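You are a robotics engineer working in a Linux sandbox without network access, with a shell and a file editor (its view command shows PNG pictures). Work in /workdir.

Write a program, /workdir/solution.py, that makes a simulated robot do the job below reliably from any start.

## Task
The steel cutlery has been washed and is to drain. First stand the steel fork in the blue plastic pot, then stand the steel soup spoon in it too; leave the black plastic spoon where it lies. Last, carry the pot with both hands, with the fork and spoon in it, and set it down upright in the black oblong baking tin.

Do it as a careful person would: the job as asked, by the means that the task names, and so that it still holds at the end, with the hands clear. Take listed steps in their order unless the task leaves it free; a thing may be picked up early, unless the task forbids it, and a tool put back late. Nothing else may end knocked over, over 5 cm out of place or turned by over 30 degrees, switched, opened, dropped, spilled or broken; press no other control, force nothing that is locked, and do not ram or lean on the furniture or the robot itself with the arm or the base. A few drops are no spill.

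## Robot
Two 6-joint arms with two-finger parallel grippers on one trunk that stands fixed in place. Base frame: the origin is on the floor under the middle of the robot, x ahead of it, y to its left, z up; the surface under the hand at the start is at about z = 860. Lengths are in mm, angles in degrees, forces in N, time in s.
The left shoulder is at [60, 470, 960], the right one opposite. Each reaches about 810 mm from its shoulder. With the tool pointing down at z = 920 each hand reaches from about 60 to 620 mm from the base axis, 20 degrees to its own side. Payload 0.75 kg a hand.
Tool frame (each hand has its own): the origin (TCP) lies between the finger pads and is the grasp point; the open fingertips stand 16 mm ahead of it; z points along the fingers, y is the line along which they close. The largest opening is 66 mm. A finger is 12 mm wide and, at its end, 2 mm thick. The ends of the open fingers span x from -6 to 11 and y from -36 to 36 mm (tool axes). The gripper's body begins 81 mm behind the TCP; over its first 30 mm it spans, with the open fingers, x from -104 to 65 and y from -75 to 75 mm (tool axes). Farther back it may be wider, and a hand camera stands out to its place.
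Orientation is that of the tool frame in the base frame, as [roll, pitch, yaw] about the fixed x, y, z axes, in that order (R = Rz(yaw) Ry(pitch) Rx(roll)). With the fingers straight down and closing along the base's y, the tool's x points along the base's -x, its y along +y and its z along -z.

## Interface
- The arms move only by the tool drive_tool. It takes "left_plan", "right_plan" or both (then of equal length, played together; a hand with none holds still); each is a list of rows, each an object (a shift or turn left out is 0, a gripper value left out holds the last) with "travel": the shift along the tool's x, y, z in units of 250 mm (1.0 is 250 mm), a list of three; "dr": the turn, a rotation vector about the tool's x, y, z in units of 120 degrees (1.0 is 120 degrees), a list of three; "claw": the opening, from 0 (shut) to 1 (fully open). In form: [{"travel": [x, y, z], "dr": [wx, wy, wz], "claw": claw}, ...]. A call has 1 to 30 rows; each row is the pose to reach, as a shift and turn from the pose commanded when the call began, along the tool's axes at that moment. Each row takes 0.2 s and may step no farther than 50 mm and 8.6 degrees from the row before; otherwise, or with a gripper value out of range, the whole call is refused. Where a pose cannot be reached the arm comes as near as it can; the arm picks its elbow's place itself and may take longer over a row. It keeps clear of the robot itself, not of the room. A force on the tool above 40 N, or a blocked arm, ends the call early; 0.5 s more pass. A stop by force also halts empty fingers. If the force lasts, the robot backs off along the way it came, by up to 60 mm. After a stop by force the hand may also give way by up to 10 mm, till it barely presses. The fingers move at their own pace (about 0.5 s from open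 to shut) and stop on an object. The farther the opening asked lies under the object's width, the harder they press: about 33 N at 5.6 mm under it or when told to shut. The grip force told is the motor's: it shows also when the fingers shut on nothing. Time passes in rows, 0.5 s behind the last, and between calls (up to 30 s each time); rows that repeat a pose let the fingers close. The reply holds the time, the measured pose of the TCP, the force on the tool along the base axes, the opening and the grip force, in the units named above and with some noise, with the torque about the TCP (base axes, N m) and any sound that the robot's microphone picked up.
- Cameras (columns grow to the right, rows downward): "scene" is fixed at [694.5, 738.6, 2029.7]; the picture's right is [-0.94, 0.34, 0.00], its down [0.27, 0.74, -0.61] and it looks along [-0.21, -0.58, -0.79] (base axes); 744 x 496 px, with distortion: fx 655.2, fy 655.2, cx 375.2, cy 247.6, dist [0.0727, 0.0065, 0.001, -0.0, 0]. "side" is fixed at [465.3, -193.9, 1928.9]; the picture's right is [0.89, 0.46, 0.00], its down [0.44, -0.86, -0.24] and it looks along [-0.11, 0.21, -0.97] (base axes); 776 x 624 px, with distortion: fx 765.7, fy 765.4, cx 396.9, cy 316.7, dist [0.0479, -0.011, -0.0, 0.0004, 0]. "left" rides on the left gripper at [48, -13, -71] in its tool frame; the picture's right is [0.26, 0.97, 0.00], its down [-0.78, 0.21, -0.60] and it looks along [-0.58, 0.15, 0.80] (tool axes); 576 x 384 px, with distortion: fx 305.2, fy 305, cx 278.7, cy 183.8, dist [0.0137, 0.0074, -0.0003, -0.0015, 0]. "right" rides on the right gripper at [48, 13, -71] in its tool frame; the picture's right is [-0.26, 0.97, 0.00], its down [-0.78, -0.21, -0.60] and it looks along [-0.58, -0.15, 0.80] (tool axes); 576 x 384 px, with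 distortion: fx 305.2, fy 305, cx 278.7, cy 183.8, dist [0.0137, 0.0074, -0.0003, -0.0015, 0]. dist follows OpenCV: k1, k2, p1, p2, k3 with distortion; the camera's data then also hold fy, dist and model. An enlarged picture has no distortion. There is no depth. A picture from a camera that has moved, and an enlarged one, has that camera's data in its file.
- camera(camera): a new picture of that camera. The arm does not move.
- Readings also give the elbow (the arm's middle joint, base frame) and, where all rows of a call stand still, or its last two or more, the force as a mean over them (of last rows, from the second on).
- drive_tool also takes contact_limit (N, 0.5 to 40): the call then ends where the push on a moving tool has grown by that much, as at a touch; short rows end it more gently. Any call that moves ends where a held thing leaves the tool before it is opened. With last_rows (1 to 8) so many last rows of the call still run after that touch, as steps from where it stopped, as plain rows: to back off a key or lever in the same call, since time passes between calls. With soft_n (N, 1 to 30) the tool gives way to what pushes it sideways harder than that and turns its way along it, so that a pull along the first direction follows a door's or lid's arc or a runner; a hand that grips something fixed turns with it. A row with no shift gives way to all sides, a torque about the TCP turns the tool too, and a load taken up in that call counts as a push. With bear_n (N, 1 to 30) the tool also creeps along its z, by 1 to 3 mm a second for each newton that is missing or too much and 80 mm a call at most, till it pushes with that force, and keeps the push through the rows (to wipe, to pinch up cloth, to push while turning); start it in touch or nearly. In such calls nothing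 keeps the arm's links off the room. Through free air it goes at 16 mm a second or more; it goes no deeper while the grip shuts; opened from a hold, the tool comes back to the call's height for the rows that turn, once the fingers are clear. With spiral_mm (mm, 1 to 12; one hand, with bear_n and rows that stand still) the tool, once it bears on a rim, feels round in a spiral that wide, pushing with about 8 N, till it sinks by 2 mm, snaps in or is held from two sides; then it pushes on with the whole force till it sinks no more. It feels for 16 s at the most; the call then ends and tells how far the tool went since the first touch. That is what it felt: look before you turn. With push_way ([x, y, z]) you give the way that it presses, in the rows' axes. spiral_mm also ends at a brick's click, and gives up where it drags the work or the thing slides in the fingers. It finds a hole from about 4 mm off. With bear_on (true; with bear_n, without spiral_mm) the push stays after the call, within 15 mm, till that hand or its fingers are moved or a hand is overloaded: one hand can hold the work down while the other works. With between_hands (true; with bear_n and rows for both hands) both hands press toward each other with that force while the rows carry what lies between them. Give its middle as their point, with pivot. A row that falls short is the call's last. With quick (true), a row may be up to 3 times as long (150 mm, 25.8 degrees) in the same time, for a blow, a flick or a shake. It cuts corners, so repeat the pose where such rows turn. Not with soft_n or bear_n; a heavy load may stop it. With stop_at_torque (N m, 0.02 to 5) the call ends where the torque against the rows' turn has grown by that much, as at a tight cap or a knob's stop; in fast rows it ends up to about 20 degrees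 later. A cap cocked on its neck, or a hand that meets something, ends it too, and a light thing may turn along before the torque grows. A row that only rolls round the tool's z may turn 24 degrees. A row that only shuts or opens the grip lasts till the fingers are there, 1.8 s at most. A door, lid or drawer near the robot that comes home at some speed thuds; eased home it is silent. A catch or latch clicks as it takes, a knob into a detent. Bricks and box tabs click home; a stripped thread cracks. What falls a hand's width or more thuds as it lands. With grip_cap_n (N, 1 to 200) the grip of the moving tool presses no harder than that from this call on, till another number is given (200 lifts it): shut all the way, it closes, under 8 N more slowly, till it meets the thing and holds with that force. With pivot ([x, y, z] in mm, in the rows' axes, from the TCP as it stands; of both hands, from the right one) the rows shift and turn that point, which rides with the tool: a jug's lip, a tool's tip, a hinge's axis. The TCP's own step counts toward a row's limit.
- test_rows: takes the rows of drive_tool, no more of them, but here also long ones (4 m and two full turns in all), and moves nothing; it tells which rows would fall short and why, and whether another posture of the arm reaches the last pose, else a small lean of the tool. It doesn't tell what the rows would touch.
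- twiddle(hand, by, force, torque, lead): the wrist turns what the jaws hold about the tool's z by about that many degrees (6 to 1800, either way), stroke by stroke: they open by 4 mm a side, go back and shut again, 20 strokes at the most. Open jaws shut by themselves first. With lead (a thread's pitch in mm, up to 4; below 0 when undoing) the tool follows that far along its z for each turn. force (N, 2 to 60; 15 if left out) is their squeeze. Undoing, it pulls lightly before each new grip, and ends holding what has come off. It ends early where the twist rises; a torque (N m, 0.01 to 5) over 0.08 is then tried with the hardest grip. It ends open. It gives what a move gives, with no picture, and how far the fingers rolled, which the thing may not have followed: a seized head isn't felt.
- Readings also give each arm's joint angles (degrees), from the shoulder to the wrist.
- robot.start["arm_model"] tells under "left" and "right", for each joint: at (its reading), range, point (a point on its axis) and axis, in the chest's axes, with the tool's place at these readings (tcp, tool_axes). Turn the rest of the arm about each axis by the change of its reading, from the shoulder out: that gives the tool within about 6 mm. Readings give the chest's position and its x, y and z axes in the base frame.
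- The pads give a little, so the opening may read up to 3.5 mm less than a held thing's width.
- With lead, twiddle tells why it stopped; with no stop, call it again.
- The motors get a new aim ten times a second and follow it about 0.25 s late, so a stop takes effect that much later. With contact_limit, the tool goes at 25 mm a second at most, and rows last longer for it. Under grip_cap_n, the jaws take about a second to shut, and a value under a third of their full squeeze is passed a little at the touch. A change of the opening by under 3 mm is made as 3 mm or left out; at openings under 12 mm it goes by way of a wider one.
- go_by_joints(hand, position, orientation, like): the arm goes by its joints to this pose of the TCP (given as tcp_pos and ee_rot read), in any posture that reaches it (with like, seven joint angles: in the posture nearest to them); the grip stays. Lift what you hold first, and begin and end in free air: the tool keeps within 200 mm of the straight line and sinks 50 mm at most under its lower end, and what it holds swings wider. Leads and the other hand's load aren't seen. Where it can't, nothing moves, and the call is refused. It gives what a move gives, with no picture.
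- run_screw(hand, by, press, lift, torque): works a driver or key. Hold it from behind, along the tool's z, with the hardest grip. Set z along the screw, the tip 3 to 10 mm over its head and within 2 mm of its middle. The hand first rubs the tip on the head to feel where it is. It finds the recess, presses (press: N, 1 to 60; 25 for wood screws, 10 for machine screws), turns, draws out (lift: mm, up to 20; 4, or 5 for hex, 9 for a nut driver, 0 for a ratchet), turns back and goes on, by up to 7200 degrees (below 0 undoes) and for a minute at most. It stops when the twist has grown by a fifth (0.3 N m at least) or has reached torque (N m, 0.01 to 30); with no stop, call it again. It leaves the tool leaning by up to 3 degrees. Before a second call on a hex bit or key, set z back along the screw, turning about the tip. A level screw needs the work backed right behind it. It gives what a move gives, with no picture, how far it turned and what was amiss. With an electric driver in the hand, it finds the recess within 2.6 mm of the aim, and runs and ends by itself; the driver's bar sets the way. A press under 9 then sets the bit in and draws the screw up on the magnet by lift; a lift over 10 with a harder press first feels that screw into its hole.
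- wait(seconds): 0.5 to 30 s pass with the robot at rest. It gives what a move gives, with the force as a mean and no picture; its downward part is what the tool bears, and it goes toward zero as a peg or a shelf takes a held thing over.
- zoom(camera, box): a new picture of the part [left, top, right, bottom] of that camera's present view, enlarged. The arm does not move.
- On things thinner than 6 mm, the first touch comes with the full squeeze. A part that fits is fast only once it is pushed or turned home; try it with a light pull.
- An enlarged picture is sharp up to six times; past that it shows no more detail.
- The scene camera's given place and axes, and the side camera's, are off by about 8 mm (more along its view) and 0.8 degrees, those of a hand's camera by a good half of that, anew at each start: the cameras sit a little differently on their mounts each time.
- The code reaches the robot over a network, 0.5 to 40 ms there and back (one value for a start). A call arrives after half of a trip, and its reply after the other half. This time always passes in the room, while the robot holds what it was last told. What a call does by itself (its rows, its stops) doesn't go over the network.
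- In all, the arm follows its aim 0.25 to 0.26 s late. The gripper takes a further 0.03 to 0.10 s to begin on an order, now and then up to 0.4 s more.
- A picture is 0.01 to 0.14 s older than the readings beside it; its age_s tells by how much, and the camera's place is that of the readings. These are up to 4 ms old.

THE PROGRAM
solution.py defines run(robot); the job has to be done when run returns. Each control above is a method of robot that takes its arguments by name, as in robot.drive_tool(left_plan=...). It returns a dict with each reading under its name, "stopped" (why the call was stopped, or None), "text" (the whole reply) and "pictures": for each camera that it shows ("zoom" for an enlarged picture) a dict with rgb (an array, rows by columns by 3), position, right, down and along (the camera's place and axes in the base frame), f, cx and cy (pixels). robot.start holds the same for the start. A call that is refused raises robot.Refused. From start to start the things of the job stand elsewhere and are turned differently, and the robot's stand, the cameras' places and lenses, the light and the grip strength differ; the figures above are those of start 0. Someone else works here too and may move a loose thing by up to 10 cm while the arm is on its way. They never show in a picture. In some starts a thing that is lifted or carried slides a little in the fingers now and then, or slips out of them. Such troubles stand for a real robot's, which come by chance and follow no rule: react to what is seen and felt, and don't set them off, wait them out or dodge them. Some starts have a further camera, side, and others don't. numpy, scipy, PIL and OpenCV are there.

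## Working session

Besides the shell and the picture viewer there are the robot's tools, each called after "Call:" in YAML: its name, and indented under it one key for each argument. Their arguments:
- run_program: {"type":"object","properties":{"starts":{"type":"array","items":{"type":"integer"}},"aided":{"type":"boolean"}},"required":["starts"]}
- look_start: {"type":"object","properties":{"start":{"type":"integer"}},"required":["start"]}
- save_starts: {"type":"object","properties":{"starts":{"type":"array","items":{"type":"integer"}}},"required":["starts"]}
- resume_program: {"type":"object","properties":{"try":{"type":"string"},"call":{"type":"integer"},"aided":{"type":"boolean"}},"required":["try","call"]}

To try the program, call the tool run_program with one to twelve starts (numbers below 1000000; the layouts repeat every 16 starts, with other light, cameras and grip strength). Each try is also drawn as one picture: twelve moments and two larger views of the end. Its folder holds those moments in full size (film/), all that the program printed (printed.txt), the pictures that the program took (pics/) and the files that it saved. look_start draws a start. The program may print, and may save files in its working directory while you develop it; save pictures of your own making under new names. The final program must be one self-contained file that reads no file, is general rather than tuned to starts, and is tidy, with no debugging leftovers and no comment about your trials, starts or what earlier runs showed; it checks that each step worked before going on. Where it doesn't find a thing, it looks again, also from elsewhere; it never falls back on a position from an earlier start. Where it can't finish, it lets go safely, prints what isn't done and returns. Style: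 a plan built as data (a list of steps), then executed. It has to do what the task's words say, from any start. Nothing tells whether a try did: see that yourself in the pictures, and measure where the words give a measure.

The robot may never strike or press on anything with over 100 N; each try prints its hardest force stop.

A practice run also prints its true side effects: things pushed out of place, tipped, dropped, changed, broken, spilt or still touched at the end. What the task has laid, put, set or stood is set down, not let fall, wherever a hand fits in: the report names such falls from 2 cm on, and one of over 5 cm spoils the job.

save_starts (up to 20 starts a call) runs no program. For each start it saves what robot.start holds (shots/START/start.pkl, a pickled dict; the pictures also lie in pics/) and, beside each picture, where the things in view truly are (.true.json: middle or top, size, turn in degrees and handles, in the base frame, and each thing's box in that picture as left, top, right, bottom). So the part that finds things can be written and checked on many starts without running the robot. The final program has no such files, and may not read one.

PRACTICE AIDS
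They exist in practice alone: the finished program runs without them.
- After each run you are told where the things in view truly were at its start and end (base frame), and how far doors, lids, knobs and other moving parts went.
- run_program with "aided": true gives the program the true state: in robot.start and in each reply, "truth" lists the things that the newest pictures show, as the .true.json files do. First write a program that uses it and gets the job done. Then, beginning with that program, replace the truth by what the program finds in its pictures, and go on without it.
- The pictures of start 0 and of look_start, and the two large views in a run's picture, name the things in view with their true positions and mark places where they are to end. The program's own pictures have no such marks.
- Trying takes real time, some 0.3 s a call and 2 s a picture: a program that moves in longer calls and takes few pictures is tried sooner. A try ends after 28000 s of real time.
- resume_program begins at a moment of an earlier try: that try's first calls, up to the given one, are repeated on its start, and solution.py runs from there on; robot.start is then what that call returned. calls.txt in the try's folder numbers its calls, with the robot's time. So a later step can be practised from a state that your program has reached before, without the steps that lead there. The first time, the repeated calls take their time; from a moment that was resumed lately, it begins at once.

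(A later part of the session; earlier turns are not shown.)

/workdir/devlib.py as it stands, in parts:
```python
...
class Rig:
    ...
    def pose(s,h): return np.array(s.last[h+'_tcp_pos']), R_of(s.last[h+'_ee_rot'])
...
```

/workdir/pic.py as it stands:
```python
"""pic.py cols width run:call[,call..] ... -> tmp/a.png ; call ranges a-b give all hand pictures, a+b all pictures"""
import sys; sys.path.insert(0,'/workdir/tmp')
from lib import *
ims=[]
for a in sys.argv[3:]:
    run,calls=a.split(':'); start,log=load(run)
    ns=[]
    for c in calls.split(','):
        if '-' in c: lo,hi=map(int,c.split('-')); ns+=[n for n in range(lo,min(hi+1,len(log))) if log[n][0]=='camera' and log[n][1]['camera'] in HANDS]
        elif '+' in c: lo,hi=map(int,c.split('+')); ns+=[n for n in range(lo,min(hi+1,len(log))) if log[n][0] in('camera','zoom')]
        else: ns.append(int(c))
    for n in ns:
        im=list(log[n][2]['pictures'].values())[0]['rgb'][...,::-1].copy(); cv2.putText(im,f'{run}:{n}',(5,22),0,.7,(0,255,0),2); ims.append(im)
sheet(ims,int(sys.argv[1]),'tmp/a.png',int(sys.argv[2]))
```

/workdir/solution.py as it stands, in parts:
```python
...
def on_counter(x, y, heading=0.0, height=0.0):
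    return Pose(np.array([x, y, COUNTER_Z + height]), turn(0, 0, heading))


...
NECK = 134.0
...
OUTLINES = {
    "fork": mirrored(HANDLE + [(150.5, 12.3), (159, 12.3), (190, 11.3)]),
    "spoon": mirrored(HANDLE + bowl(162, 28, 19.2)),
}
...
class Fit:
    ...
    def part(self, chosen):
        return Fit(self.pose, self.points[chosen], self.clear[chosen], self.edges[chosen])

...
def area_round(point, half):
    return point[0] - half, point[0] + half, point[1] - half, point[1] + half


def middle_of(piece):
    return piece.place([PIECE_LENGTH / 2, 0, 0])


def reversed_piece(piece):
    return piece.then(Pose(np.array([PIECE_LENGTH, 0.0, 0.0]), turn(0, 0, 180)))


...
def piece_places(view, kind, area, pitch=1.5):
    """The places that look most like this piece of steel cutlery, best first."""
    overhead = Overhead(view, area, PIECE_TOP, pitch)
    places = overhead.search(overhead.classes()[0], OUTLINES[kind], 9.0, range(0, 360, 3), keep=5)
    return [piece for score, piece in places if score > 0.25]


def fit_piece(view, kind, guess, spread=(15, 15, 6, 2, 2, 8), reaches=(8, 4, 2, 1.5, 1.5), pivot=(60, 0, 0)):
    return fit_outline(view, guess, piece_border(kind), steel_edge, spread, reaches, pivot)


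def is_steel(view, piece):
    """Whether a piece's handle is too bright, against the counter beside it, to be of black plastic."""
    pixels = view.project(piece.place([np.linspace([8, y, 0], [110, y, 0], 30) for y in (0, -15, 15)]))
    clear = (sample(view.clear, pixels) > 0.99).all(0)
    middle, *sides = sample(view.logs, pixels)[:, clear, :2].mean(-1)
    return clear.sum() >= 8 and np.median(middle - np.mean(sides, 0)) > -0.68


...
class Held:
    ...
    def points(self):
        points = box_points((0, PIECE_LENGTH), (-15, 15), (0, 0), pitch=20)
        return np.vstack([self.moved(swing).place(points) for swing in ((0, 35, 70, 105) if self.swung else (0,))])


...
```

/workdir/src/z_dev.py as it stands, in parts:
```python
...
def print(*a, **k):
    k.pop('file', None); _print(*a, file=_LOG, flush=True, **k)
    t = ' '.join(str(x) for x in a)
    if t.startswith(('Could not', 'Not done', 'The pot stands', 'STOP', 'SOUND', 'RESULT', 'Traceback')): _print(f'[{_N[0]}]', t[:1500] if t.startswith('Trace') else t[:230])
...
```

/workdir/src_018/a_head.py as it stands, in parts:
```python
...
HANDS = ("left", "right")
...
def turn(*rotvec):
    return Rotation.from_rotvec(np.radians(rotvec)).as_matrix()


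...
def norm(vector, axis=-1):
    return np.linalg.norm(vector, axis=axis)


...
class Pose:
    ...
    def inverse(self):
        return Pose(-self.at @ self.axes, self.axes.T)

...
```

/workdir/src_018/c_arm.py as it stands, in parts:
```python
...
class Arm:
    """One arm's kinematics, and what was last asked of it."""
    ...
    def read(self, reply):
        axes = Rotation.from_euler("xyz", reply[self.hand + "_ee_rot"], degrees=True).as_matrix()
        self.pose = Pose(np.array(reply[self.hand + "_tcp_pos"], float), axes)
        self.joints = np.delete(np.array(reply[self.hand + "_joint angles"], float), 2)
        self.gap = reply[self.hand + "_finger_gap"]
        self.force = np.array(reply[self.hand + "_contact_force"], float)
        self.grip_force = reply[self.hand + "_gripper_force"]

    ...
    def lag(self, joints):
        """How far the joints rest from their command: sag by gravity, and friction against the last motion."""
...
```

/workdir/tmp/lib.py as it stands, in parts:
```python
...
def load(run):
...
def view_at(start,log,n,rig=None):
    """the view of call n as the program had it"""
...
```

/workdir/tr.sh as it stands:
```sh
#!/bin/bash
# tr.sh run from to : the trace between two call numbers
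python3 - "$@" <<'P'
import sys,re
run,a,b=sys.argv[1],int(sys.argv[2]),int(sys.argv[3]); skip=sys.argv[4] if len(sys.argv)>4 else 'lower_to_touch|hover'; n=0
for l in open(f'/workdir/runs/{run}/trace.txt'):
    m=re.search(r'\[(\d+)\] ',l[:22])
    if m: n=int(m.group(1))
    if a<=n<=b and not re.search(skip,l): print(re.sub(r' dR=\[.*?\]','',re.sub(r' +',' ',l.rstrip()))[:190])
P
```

```bash
cd /workdir && cat > tmp/sb.py <<'P'
import sys,re; sys.path.insert(0,'/workdir/tmp')
from lib import *
np.set_printoptions(precision=2,suppress=True,linewidth=190)
for d in sorted(glob.glob('runs/01[5689]_*')):
    run=os.path.basename(d); start,log=pickle.load(open(d+'/log.pkl','rb')); log=[None]+log
    L={}
    for l in open(d+'/trace.txt'):
        m=re.match(r'\[(\d+)\] t=\S+ (\S+) ([lr]) n=\d+ p=\[(.*?)\] d=\[(.*?)\] dR=\[(.*?)\]',l)
        if m: L[int(m[1]),m[3]]=(m[2],np.array(m[5].split(),float),np.array(m[6].split(),float))
    for n,x in enumerate(log):
        if x and isinstance(x[2],dict) and x[2].get('stopped'):
            for h in HANDS:
                if h+'_plan' not in x[1]: continue
                arm=Arm(h,start); arm.read(x[2]); arm.sense=np.zeros(6)
                print(run,n,h,'model sag',arm.lag(arm.joints))
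                k=0
                for j in range(n+1,len(log)):
                    if log[j][0]=='go_by_joints' and log[j][1]['hand']==h: break
                    if (j,h[0]) in L and re.match('move<rise|travel',L[j,h[0]][0]) and norm(L[j,h[0]][1])<30:
                        arm.read(log[j][2]); w,dd,dr=L[j,h[0]]
                        aim=Pose(arm.pose.at-dd,turn(*-dr)@arm.pose.axes)
                        print('     ',j,w,arm.inverse(arm.pose)-arm.inverse(aim))
P
python3 tmp/sb.py; grep -E "^\[(17[4-9]|18[0-9]|19[0-9]|20[0-9]|21[0-9])\] .* l n" runs/019_start24/trace.txt | sed 's/.*\(^\[[0-9]*\]\).*gap/\1 gap/' | awk '{print $1,$(NF-1),$NF}' | tr '\n' ';'
```

```text
015_start6 40 left model sag [0.   1.1  0.4  0.   0.06 0.  ]
      42 move<rise<park [ 0.02 -0.29 -0.81 -0.04  0.15  0.02]
      44 travel<park<survey [ 0.45 -0.88 -0.34 -0.09 -0.12  0.44]
016_start0 42 left model sag [0.   0.81 0.4  0.   0.06 0.  ]
      45 travel<park<survey [ 0.46 -0.72 -0.24 -0.26 -0.23  0.42]
016_start12 35 left model sag [0.   0.76 0.4  0.   0.06 0.  ]
      38 travel<park<survey [ 0.28 -0.27 -0.23 -0.27 -0.16  0.24]
016_start12 92 left model sag [0.   0.79 0.4  0.   0.06 0.  ]
      95 travel<park<survey [ 0.19 -0.44 -0.41 -0.38 -0.07  0.13]
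016_start12 124 left model sag [0.   0.76 0.4  0.   0.06 0.  ]
      127 travel<park<survey [ 0.48 -0.38 -0.23 -0.31  0.05  0.33]
016_start12 154 left model sag [0.   0.8  0.4  0.   0.06 0.  ]
      157 travel<park<survey [ 0.3  -0.41 -0.25 -0.36 -0.03  0.35]
018_start15 46 left model sag [0.   1.25 0.4  0.   0.06 0.  ]
      48 move<rise<park [-0.1  -1.05  0.36  0.14 -0.43  0.01]
      49 travel<park<survey [ 1.31 -1.17 -0.02 -0.61 -0.25  1.01]
018_start3 168 left model sag [0.   1.09 0.4  0.   0.06 0.  ]
      174 move<rise<park [ 0.16 -0.7  -0.39 -0.2  -0.09 -0.11]
      177 travel<park<survey [ 0.55 -1.15 -0.04 -0.33 -0.35 -0.  ]
018_start3 168 right model sag [0.   0.89 0.4  0.   0.06 0.  ]
      179 move<rise<park [-0.04 -0.5  -0.18  1.38  0.36 -1.79]
      181 travel<park<survey [ 0.64 -0.85 -0.05 -0.17 -0.26  0.22]
018_start3 206 left model sag [0.   1.1  0.4  0.   0.06 0.  ]
      293 move<rise<park [ 0.02 -1.03  0.44  1.36 -0.32 -0.98]
      295 travel<park<survey [ 0.79 -1.18  0.29 -0.22 -0.93  0.56]
018_start3 206 right model sag [0.   0.88 0.4  0.   0.06 0.  ]
      297 move<rise<park [-0.1  -0.35 -0.11  0.73 -0.07 -0.37]
      298 travel<park<survey [-1.42  1.83 -2.15  2.35 -1.57 -2.79]
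      299 travel<park<survey [ 0.58 -0.83 -0.04 -0.13 -0.38  0.36]
019_start21 94 right model sag [0.   1.17 0.4  0.   0.06 0.  ]
      96 move<rise<park [ 0.03 -0.91  0.21 -0.12 -0.23  0.36]
      97 travel<park<survey [ 0.51 -1.03 -0.08 -0.46 -0.38  0.04]
019_start24 195 left model sag [0.   1.19 0.4  0.   0.06 0.  ]
      251 move<rise<park [ 0.13 -0.53 -0.91  0.39  0.39  0.29]
      252 travel<park<survey [-0.75  1.38 -1.89  2.07 -1.28 -2.65]
      253 travel<park<survey [ 1.66 -0.98 -0.02 -0.53 -0.4   1.18]
019_start24 195 right model sag [0.   1.29 0.4  0.   0.06 0.  ]
      255 move<rise<park [ 0.05 -0.63 -0.39  0.13  0.08  0.  ]
      256 travel<park<survey [-0.82  1.48 -2.08  1.89 -2.72 -2.48]
      257 travel<park<survey [ 0.71 -1.03 -0.09  0.   -0.18  0.41]
[174] gap=62.6 g=2.8;[175] gap=62.6 g=3.6;[176] gap=62.6 g=3.9;[177] gap=62.6 g=3.4;[180] gap=62.6 g=3.6;[183] gap=64.8 g=18.4;[186] gap=64.8 g=18.1;[189] gap=64.5 g=18.0;[192] gap=64.5 g=17.9;[195] gap=62.0 g=5.9;[198] gap=61.7 g=4.8;[201] gap=61.7 g=5.1;[204] gap=62.0 g=5.4;[207] gap=62.0 g=25.8;[210] gap=59.8 g=24.4;[213] gap=63.9 g=12.4;[217] gap=63.9 g=12.0;
```

```bash
cd /workdir && python3 pic.py 3 520 019_start19:81-81 019_start19:89-89 019_start19:113-113 019_start19:78+79 019_start19:117-117
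```

```text
(no output)
```

View /workdir/tmp/a.png

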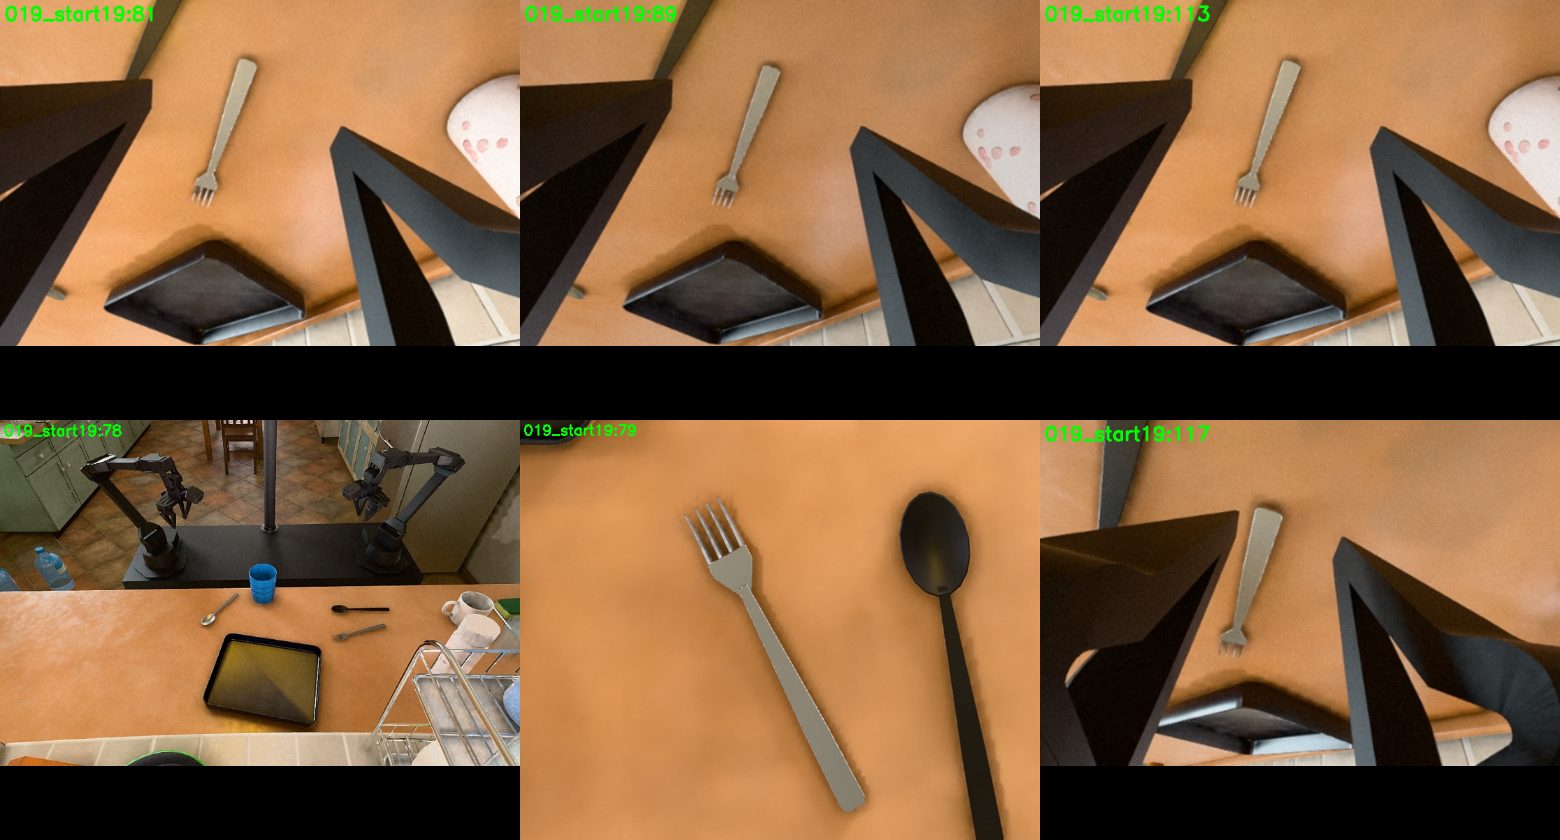

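```bash
cd /workdir && cat > tmp/mkx.py <<'P'
import pickle,sys
run,a,b,claw=sys.argv[1],int(sys.argv[2]),int(sys.argv[3]),int(sys.argv[4])
s,log=pickle.load(open(f'runs/{run}/log.pkl','rb'))
calls=[(i,k) for i,(n,k,r) in enumerate(log,1) if a<=i<=b and n=='drive_tool']
if not claw:
    for i,k in calls:
        for p in k.values():
            for row in p: row.pop('claw')
open('solution.py','w').write(f'''
import time
CALLS={calls!r}
def run(robot):
    for i,k in CALLS:
        r=robot.drive_tool(**k)
        print(i,[(r[h+'_finger_gap'],r[h+'_gripper_force'],r[h+'_tcp_pos'][2]) for h in ('left','right')],r['stopped'])
        if r['stopped']: break
        time.sleep(0.4)
    # to and fro, up and down
    for j in range(40):
        s=1 if j%2 else -1
        rows=[dict(travel=[s*0.0906*t/4*0.9,0,s*0.0423*t/4*0.9],dr=[0,0,0],**({{'claw':62/66}} if {claw} else {{}})) for t in (1,2,3,4)]
        r=robot.drive_tool(left_plan=rows,right_plan=rows)
        print([(r[h+'_finger_gap'],r[h+'_gripper_force']) for h in ('left','right')],r['left_tcp_pos'][2],r['stopped'])
        if r['stopped']: break
''')
P
python3 tmp/mkx.py 019_start24 183 195 0
cat > tmp/rc.py <<'P'
import sys,re; sys.path.insert(0,'/workdir/tmp')
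from lib import *
start,log=load('019_start19')
for n in (81,89,97,105,113):
    v,rig=view_at(start,log,n)
    exp=on_counter(449,367,-73,5)
    for g in piece_places(v,'fork',area_round(middle_of(exp),170))[:1]:
        for kind in OUTLINES:
          for pose in (g,reversed_piece(g)):
            f=fit_piece(v,kind,pose)
            h,e=(f.part(f.points[:,0]<L) for L in (NECK,3.0))
            print(n,kind,pose.at,f'{pose.heading:.0f}',f.pose.at,f'{f.pose.heading:.0f} t{f.pose.tilt:.1f} seen {f.seen:.2f} sup {f.support:.2f} handle {h.support:.2f} end {e.support:.2f}',is_steel(v,f.pose))
P
python3 tmp/rc.py
```

```text
81 fork [447.5 395.6 865. ] -78 [446.1 394.8 876.9] -77 t4.5 seen 1.00 sup 0.90 handle 0.88 end 0.00 True
81 fork [487.  209.7 865. ] 102 [482.8 213.  865.9] 99 t0.7 seen 1.00 sup 0.51 handle 0.67 end 0.56 True
81 spoon [447.5 395.6 865. ] -78 [448.5 385.3 874.4] -77 t6.0 seen 1.00 sup 0.79 handle 0.99 end 1.00 True
81 spoon [487.  209.7 865. ] 102 [480.9 218.7 871.3] 99 t1.4 seen 1.00 sup 0.43 handle 0.67 end 0.56 True
89 fork [447.5 395.6 865. ] -78 [446.2 394.7 875.8] -77 t4.2 seen 1.00 sup 0.90 handle 0.88 end 0.00 True
89 fork [487.  209.7 865. ] 102 [482.4 212.8 866.3] 99 t0.5 seen 1.00 sup 0.53 handle 0.69 end 0.56 True
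89 spoon [447.5 395.6 865. ] -78 [448.6 385.3 873.3] -77 t5.3 seen 1.00 sup 0.76 handle 0.99 end 1.00 True
89 spoon [487.  209.7 865. ] 102 [480.6 217.9 870.9] 99 t1.6 seen 1.00 sup 0.43 handle 0.65 end 0.56 True
97 fork [449.  394.1 865. ] -78 [447.1 394.8 876.2] -77 t4.2 seen 1.00 sup 0.90 handle 0.88 end 0.00 True
97 fork [488.5 208.2 865. ] 102 [483.6 212.8 866.7] 99 t0.5 seen 1.00 sup 0.52 handle 0.69 end 0.67 True
97 spoon [449.  394.1 865. ] -78 [449.5 385.4 873.9] -77 t5.5 seen 1.00 sup 0.78 handle 0.99 end 1.00 True
97 spoon [488.5 208.2 865. ] 102 [481.9 217.7 871.2] 99 t1.5 seen 1.00 sup 0.42 handle 0.65 end 0.56 True
105 fork [449.  392.6 865. ] -78 [446.4 395.7 875.7] -77 t3.8 seen 1.00 sup 0.88 handle 0.87 end 0.00 True
105 fork [488.5 206.7 865. ] 102 [483.3 211.3 866.9] 99 t0.7 seen 1.00 sup 0.53 handle 0.69 end 0.44 True
105 spoon [449.  392.6 865. ] -78 [449.1 385.5 872.7] -77 t4.8 seen 1.00 sup 0.77 handle 0.98 end 1.00 True
105 spoon [488.5 206.7 865. ] 102 [487.2 197.8 853.3] 99 t2.0 seen 1.00 sup 0.44 handle 0.61 end 0.44 True
113 fork [449.  394.1 865. ] -78 [447.1 394.6 876.4] -77 t4.3 seen 1.00 sup 0.90 handle 0.88 end 0.00 True
113 fork [488.5 208.2 865. ] 102 [483.6 213.  866.5] 99 t0.5 seen 1.00 sup 0.51 handle 0.67 end 0.44 True
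113 spoon [449.  394.1 865. ] -78 [449.5 385.3 874.1] -77 t5.4 seen 1.00 sup 0.76 handle 0.99 end 1.00 True
113 spoon [488.5 208.2 865. ] 102 [481.7 219.1 870.5] 99 t1.4 seen 1.00 sup 0.42 handle 0.65 end 0.56 True
```

Call:
resume_program:
  try: "019_start24"
  call: 182
  aided: true

```text
start 24: the program ran to its end; ended at 283 s after 45 calls; force stops 0; side effects: cutlery pot is still touched; cutlery pot does not stay where it was left; fork does not stay where it was left; picture: runs/020_start24/film.png
truly, at the start (base frame, mm): fork middle [279.0, 193.0, 863.0], turned 173.0 degrees; cutlery pot middle [388.0, 50.0, 918.0], turned -90.0 degrees; soup spoon middle [350.0, -149.0, 863.0], turned 88.0 degrees; pie tin middle [597.0, 175.0, 877.0], turned -88.0 degrees; salad spoon middle [358.0, 350.0, 863.0], turned -90.0 degrees
truly, at the end (base frame, mm): fork middle [439.0, 63.0, 1001.0], turned 174.0 degrees; cutlery pot middle [418.0, 57.0, 977.0], turned -89.0 degrees; soup spoon middle [430.0, 75.0, 1000.0], turned -144.0 degrees; pie tin middle [597.0, 175.0, 877.0], turned -88.0 degrees; salad spoon middle [358.0, 350.0, 863.0], turned -90.0 degrees; drinking bottle middle [600.0, 510.0, 977.0], turned -90.0 degrees; drinking bottle cap middle [600.0, 510.0, 1077.0], turned -90.0 degrees
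truly, parts that move: cutlery drawer slides from 0 (shut) to 351 (open) mm: 0 at the start, 0 to 0 on the way, 0 at the end
183 [(63.2, 8.5, 981.1), (63.5, 4.3, 985.5)] None
186 [(63.2, 9.0, 992.2), (63.2, 3.8, 997.1)] None
189 [(63.2, 9.1, 1003.8), (63.2, 3.6, 1013.1)] None
192 [(63.2, 9.0, 1004.5), (63.2, 4.2, 1013.5)] None
195 [(63.2, 8.8, 1003.7), (63.2, 3.9, 1014.9)] None
[(63.2, 8.8), (63.2, 4.0)] 1011.9 None
[(63.2, 8.3), (63.2, 3.7)] 1008.8 None
[(63.2, 8.3), (63.2, 3.4)] 1010.4 None
[(63.2, 8.8), (63.2, 4.2)] 1008.7 None
[(63.2, 8.7), (63.2, 4.1)] 1011.1 None
[(63.2, 8.5), (63.2, 4.1)] 1008.1 None
[(63.2, 7.8), (63.5, 4.4)] 1010.9 None
[(63.2, 8.8), (63.2, 4.1)] 1007.6 None
[(63.2, 8.6), (63.5, 4.7)] 1010.4 None
[(62.9, 7.8), (63.5, 4.8)] 1007.6 None
[(62.9, 8.3), (63.2, 4.1)] 1010.0 None
[(62.9, 8.3), (63.2, 4.0)] 1008.1 None
[(62.9, 8.5), (63.5, 4.9)] 1011.4 None
[(62.9, 7.4), (63.5, 5.0)] 1008.7 None
[(62.9, 8.1), (63.2, 4.2)] 1011.1 None
[(62.9, 8.5), (63.2, 3.6)] 1008.1 None
[(62.9, 8.3), (63.2, 3.8)] 1010.0 None
[(62.9, 8.2), (63.5, 4.7)] 1008.2 None
[(62.9, 8.3), (63.2, 4.2)] 1011.6 None
[(62.9, 8.3), (63.5, 4.1)] 1008.4 None
[(62.9, 8.1), (63.2, 4.0)] 1012.1 None
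[(62.9, 8.2), (63.5, 4.2)] 1007.8 None
[(62.9, 8.0), (63.2, 4.5)] 1011.8 None
[(62.9, 8.6), (63.5, 4.5)] 1008.7 None
[(62.9, 8.4), (63.5, 3.9)] 1012.1 None
[(62.9, 8.4), (63.2, 4.3)] 1008.8 None
[(62.9, 7.9), (63.5, 4.3)] 1012.2 None
[(62.9, 8.3), (63.2, 3.7)] 1009.6 None
[(62.9, 7.8), (63.2, 3.7)] 1012.1 None
[(62.9, 8.5), (63.5, 4.3)] 1009.4 None
[(62.9, 8.0), (63.5, 4.2)] 1010.5 None
[(62.9, 7.5), (63.5, 5.5)] 1007.8 None
[(62.9, 8.3), (63.5, 4.6)] 1010.4 None
[(62.9, 8.3), (63.2, 4.3)] 1008.2 None
[(62.9, 8.4), (63.5, 4.7)] 1011.3 None
[(62.9, 7.7), (63.5, 4.5)] 1008.6 None
[(62.9, 8.4), (63.2, 4.4)] 1010.2 None
[(62.9, 8.5), (63.2, 3.9)] 1007.9 None
[(62.9, 8.2), (63.2, 4.0)] 1011.7 None
[(62.9, 8.1), (63.5, 4.4)] 1009.1 None
```

```bash
cd /workdir && sed -i 's/range(40)/range(12)/' tmp/mkx.py && python3 tmp/mkx.py 019_start24 183 195 1
```

```text
(no output)
```

Call:
resume_program:
  try: "019_start24"
  call: 182
  aided: true

```text
start 24: the program ran to its end; ended at 247 s after 17 calls; force stops 0; side effects: cutlery pot is still touched; cutlery pot does not stay where it was left; fork does not stay where it was left; picture: runs/021_start24/film.png
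truly, at the start (base frame, mm): fork middle [279.0, 193.0, 863.0], turned 173.0 degrees; cutlery pot middle [388.0, 50.0, 918.0], turned -90.0 degrees; soup spoon middle [350.0, -149.0, 863.0], turned 88.0 degrees; pie tin middle [597.0, 175.0, 877.0], turned -88.0 degrees; salad spoon middle [358.0, 350.0, 863.0], turned -90.0 degrees
truly, at the end (base frame, mm): fork middle [439.0, 63.0, 1000.0], turned 171.0 degrees; cutlery pot middle [418.0, 58.0, 975.0], turned -90.0 degrees; soup spoon middle [430.0, 75.0, 999.0], turned -146.0 degrees; pie tin middle [597.0, 175.0, 877.0], turned -88.0 degrees; salad spoon middle [358.0, 350.0, 863.0], turned -90.0 degrees; drinking bottle middle [600.0, 510.0, 977.0], turned -90.0 degrees; drinking bottle cap middle [600.0, 510.0, 1077.0], turned -90.0 degrees
183 [(64.2, 18.2, 980.4), (63.2, 3.4, 985.8)] None
186 [(64.2, 17.5, 991.7), (63.2, 3.9, 997.7)] None
189 [(63.9, 18.3, 1003.0), (62.9, 3.0, 1014.7)] None
192 [(63.9, 15.3, 1003.5), (63.2, 3.7, 1016.6)] None
195 [(63.9, 15.0, 1004.6), (63.2, 4.5, 1015.2)] None
[(63.9, 14.8), (63.5, 4.9)] 1010.7 None
[(63.9, 14.6), (63.2, 4.2)] 1008.5 None
[(63.5, 15.2), (63.2, 3.5)] 1010.3 None
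[(63.5, 14.0), (63.2, 4.2)] 1008.9 None
[(63.5, 12.7), (63.2, 3.6)] 1012.0 None
[(63.5, 11.6), (63.2, 3.3)] 1009.2 None
[(63.5, 11.8), (63.2, 4.5)] 1012.4 None
[(63.5, 12.0), (63.2, 4.4)] 1008.4 None
[(63.5, 11.8), (63.2, 3.6)] 1011.2 None
[(63.5, 12.0), (63.2, 3.3)] 1008.7 None
[(63.2, 11.3), (63.2, 4.3)] 1011.0 None
[(63.2, 11.2), (63.5, 3.6)] 1009.1 None
```

```bash
cd /workdir && python3 - <<'P'
import pickle
s,log=pickle.load(open('runs/019_start7/log.pkl','rb'))
for i in (207,210,213,217):
    n,k,r=log[i-1]
    for h in ('left','right'):
        print(i,h,[[round(x*250,1) for x in row['travel']] for row in k[h+'_plan']],[round(x*120,1) for x in k[h+'_plan'][-1]['dr']], r[h+'_joint angles'], r[h+'_contact_force'],r[h+'_finger_gap'])
P
./tr.sh 019_start7 207 220 best_of | cut -c1-200; python3 tmp/mkx.py 019_start7 217 217 0; python3 pic.py 4 400 019_start7:208-219
```

```text
207 left [[0.7, 0.5, -0.1], [0.2, 8.1, 0.3], [0.5, 16.7, 0.5], [0.7, 25.2, 0.6]] [1.6, 0.0, 0.8] [21.9, 25.4, 0.0, 89.3, 75.6, 53.4, -102.7] [-17.3, 16.4, -2.3] 62.9
207 right [[0.7, -2.2, -0.1], [-1.9, -7.3, 3.7], [-4.0, -13.8, 7.6], [-6.0, -20.3, 11.5]] [1.5, 0.0, 0.7] [42.9, 34.5, 0.0, 71.7, 64.4, 25.5, -73.6] [-16.2, -23.4, 0.0] 62.9
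210 left [[0.9, 0.5, -0.2], [0.2, 8.1, 0.1], [0.3, 16.6, -0.1], [0.5, 25.0, -0.2]] [1.6, 0.0, 0.8] [19.8, 30.3, 0.0, 81.1, 72.5, 57.9, -99.9] [-15.2, 16.1, -0.4] 62.9
210 right [[0.8, -2.1, -0.1], [-1.8, -7.2, 4.0], [-3.7, -13.4, 8.2], [-5.5, -19.7, 12.4]] [1.5, -0.0, 0.7] [42.0, 39.1, 0.0, 64.3, 59.0, 26.8, -67.4] [-11.9, -18.9, 2.2] 62.9
213 left [[1.0, 0.5, -0.3], [0.1, 8.2, 0.1], [0.3, 16.8, -0.1], [0.4, 25.4, -0.2]] [1.6, 0.0, 0.8] [18.1, 35.8, 0.0, 71.1, 69.6, 62.0, -96.5] [-19.0, 16.8, -2.3] 63.2
213 right [[0.9, -2.2, -0.1], [-2.5, -7.1, 3.6], [-5.1, -13.4, 7.6], [-7.7, -19.5, 11.5]] [1.5, -0.0, 0.7] [41.3, 43.5, 0.0, 55.9, 51.9, 27.8, -59.0] [-22.0, -26.6, -1.3] 63.2
217 left [[7.9, 4.1, -2.8], [9.1, 4.0, -2.4], [11.6, 3.5, -0.5], [14.1, 3.1, 1.4]] [-0.7, 0.3, -0.7] [19.0, 36.6, 0.0, 71.4, 70.4, 61.8, -97.9] [2.1, -0.9, 4.6] 62.2
217 right [[6.4, -5.5, -0.2], [7.4, -5.3, 0.1], [9.1, -4.4, 1.0], [10.8, -3.5, 1.8]] [0.5, 0.4, 0.3] [41.6, 43.8, 0.0, 56.7, 53.9, 26.7, -61.1] [8.6, 3.6, 4.1] 62.2
[207] t=253.0 move<shift_pot<carry_pot l n=4 p=[508.9 121.8 994.1] d=[-2.1 -1.2 -3.4] F=[-17.3, 16.4, -2.3] gap=62.9 g=2.7
[207] t=253.0 move<shift_pot<carry_pot r n=4 p=[ 498.3 42.5 1003.9] d=[-2.1 -0.7 -0.1] F=[-16.2, -23.4, 0.0] gap=62.9 g=3.3
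 TRUTH [208] fork ([543.0, 74.0, 995.0], 137.0, 57) [913.0, 1076.0]
 TRUTH [208] cutlery pot ([522.0, 80.0, 971.0], -97.0, 1) [912.0, 1030.0]
 TRUTH [208] soup spoon ([536.0, 69.0, 998.0], 166.0, 60) [914.0, 1082.0]
 TRUTH [209] fork ([543.0, 74.0, 994.0], 136.0, 57) [913.0, 1076.0]
 TRUTH [209] cutlery pot ([522.0, 81.0, 971.0], -97.0, 1) [913.0, 1029.0]
 TRUTH [209] soup spoon ([536.0, 69.0, 998.0], 165.0, 60) [913.0, 1082.0]
 [209] steady meant=[512.7 74. 915. ] h-12 force 12.0 slid -5.1 trims [array([ 0. , -0. , -0.5]), array([ 0. , 0.3, -0.3])]
[210] t=255.1 move<shift_pot<carry_pot l n=4 p=[534.6 127.7 994. ] d=[-2.3 -0.2 -3. ] F=[-15.2, 16.1, -0.4] gap=62.9 g=2.7
[210] t=255.1 move<shift_pot<carry_pot r n=4 p=[ 521. 49. 1000.2] d=[-3. 0.2 -3.5] F=[-11.9, -18.9, 2.2] gap=62.9 g=3.6
 TRUTH [211] fork ([566.0, 79.0, 992.0], 130.0, 56) [911.0, 1073.0]
 TRUTH [211] cutlery pot ([546.0, 88.0, 968.0], -99.0, 3) [908.0, 1029.0]
 TRUTH [211] soup spoon ([560.0, 74.0, 995.0], 158.0, 60) [910.0, 1080.0]
 TRUTH [212] fork ([567.0, 80.0, 992.0], 130.0, 56) [911.0, 1073.0]
 TRUTH [212] cutlery pot ([546.0, 88.0, 969.0], -99.0, 3) [909.0, 1029.0]
 [212] steady meant=[537.3 78.8 915. ] h-13 force 12.0 slid -4.8 trims [array([ 0.5, -0.6, -0.5]), array([ 0.1, -0.4, 2.2])]
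[213] t=257.0 move<shift_pot<carry_pot l n=4 p=[562.3 131.4 995.1] d=[-1. -0.8 -1.4] F=[-19.0, 16.8, -2.3] gap=63.2 g=4.2
[213] t=257.0 move<shift_pot<carry_pot r n=4 p=[ 545.4 54.2 1002.5] d=[-2.2 0.5 -3.4] F=[-22.0, -26.6, -1.3] gap=63.2 g=4.2
 TRUTH [214] fork ([592.0, 83.0, 993.0], 127.0, 55) [913.0, 1074.0]
 TRUTH [214] cutlery pot ([572.0, 92.0, 970.0], -101.0, 4) [909.0, 1031.0]
 TRUTH [214] soup spoon ([585.0, 77.0, 996.0], 155.0, 60) [911.0, 1081.0]
 TRUTH [215] fork ([593.0, 83.0, 993.0], 127.0, 55) [912.0, 1074.0]
 TRUTH [215] cutlery pot ([573.0, 92.0, 969.0], -101.0, 4) [908.0, 1031.0]
 TRUTH [215] soup spoon ([585.0, 78.0, 996.0], 154.0, 61) [910.0, 1081.0]
 [215] steady meant=[562. 83.6 915. ] h-15 force 12.0 slid -4.5 trims [array([-0.2, -0.7, -1.7]), array([-1. , 0.1, 1.6])]
 TRUTH [216] cutlery pot ([573.0, 92.0, 970.0], -101.0, 4) [908.0, 1031.0]
[217] t=258.9 move<shift_pot<carry_pot l n=4 p=[557.8 122.9 987.2] d=[-5.3 -8.6 -0.2] F=[2.1, -0.9, 4.6] gap=62.2 g=0.2
[217] t=258.9 move<shift_pot<carry_pot r n=4 p=[543.5 57. 995.8] d=[-3.2 3.2 -4.2] F=[8.6, 3.6, 4.1] gap=62.2 g=0.2
 TRUTH [218] fork ([598.0, 92.0, 945.0], 140.0, 57) [863.0, 1027.0]
 TRUTH [218] cutlery pot ([578.0, 98.0, 922.0], -89.0, 0) [864.0, 979.0]
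 TRUTH [218] soup spoon ([591.0, 85.0, 948.0], 164.0, 60) [863.0, 1033.0]
 TRUTH [219] fork ([598.0, 95.0, 945.0], 140.0, 57) [864.0, 1027.0]
 TRUTH [219] cutlery pot ([577.0, 100.0, 922.0], -90.0, 0) [864.0, 979.0]
 TRUTH [219] soup spoon ([591.0, 88.0, 948.0], 165.0, 60) [864.0, 1032.0]
[220] t=261.4 grip<back_away<let_go_of_pot l n=7 p=[562.1 130.6 985.5] d=[-1. -0.9 -1.9] F=[3.6, -1.6, 4.1] gap=66.0 g=0.0
[220] t=261.4 grip<back_away<let_go_of_pot r n=7 p=[545.4 53.4 993.6] d=[-1.3 -0.4 -6.4] F=[-15.2, -14.1, 1.6] gap=66.0 g=0.1
```

Call:
resume_program:
  try: "019_start7"
  call: 216
  aided: true

```text
start 7: the program ran to its end; ended at 275 s after 13 calls; force stops 0; side effects: cutlery pot does not stay where it was left; picture: runs/022_start7/film.png
truly, at the start (base frame, mm): fork middle [281.0, 168.0, 863.0], turned -171.0 degrees; cutlery pot middle [353.0, 50.0, 918.0], turned -90.0 degrees; soup spoon middle [319.0, -172.0, 863.0], turned -15.0 degrees; pie tin middle [596.0, 170.0, 877.0], turned -67.0 degrees; salad spoon middle [323.0, 350.0, 863.0], turned -90.0 degrees
truly, at the end (base frame, mm): fork middle [589.0, 72.0, 946.0], turned 137.0 degrees; cutlery pot middle [567.0, 77.0, 922.0], turned -97.0 degrees; soup spoon middle [581.0, 67.0, 948.0], turned 163.0 degrees; pie tin middle [596.0, 170.0, 877.0], turned -67.0 degrees; utensil drawer middle [404.0, -63.0, 708.0], slid to 0.0 (shut 0.0, open 351.0); salad spoon middle [323.0, 350.0, 863.0], turned -90.0 degrees; drinking bottle middle [600.0, 510.0, 977.0], turned -90.0 degrees; drinking bottle cap middle [600.0, 510.0, 1077.0], turned -90.0 degrees; side plate middle [947.0, 310.0, 1102.0], turned -90.0 degrees
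truly, parts that move: utensil drawer slides from 0 (shut) to 351 (open) mm: 0 at the start, 0 to 0 on the way, 0 at the end; towel drawer slides from 0 (shut) to 351 (open) mm: 0 at the start, 0 to 0 on the way, 0 at the end
217 [(62.6, 2.2, 985.8), (62.9, 2.2, 995.1)] None
[(61.9, 0.0), (61.9, 0.0)] 989.3 None
[(61.9, 0.2), (61.9, 0.0)] 986.4 None
[(61.9, 0.0), (61.9, 0.0)] 989.3 None
[(61.9, 0.1), (61.9, 0.0)] 986.2 None
[(61.9, 0.1), (61.9, 0.0)] 987.3 None
[(61.9, 0.1), (61.9, 0.0)] 987.1 None
[(61.9, 0.0), (61.9, 0.1)] 990.7 None
[(61.9, 0.3), (61.9, 0.1)] 986.3 None
[(61.9, 0.0), (61.9, 0.1)] 987.3 None
[(61.9, 0.0), (61.9, 0.0)] 986.1 None
[(61.9, 0.1), (61.9, 0.1)] 990.6 None
[(61.9, 0.1), (61.9, 0.2)] 988.4 None
```

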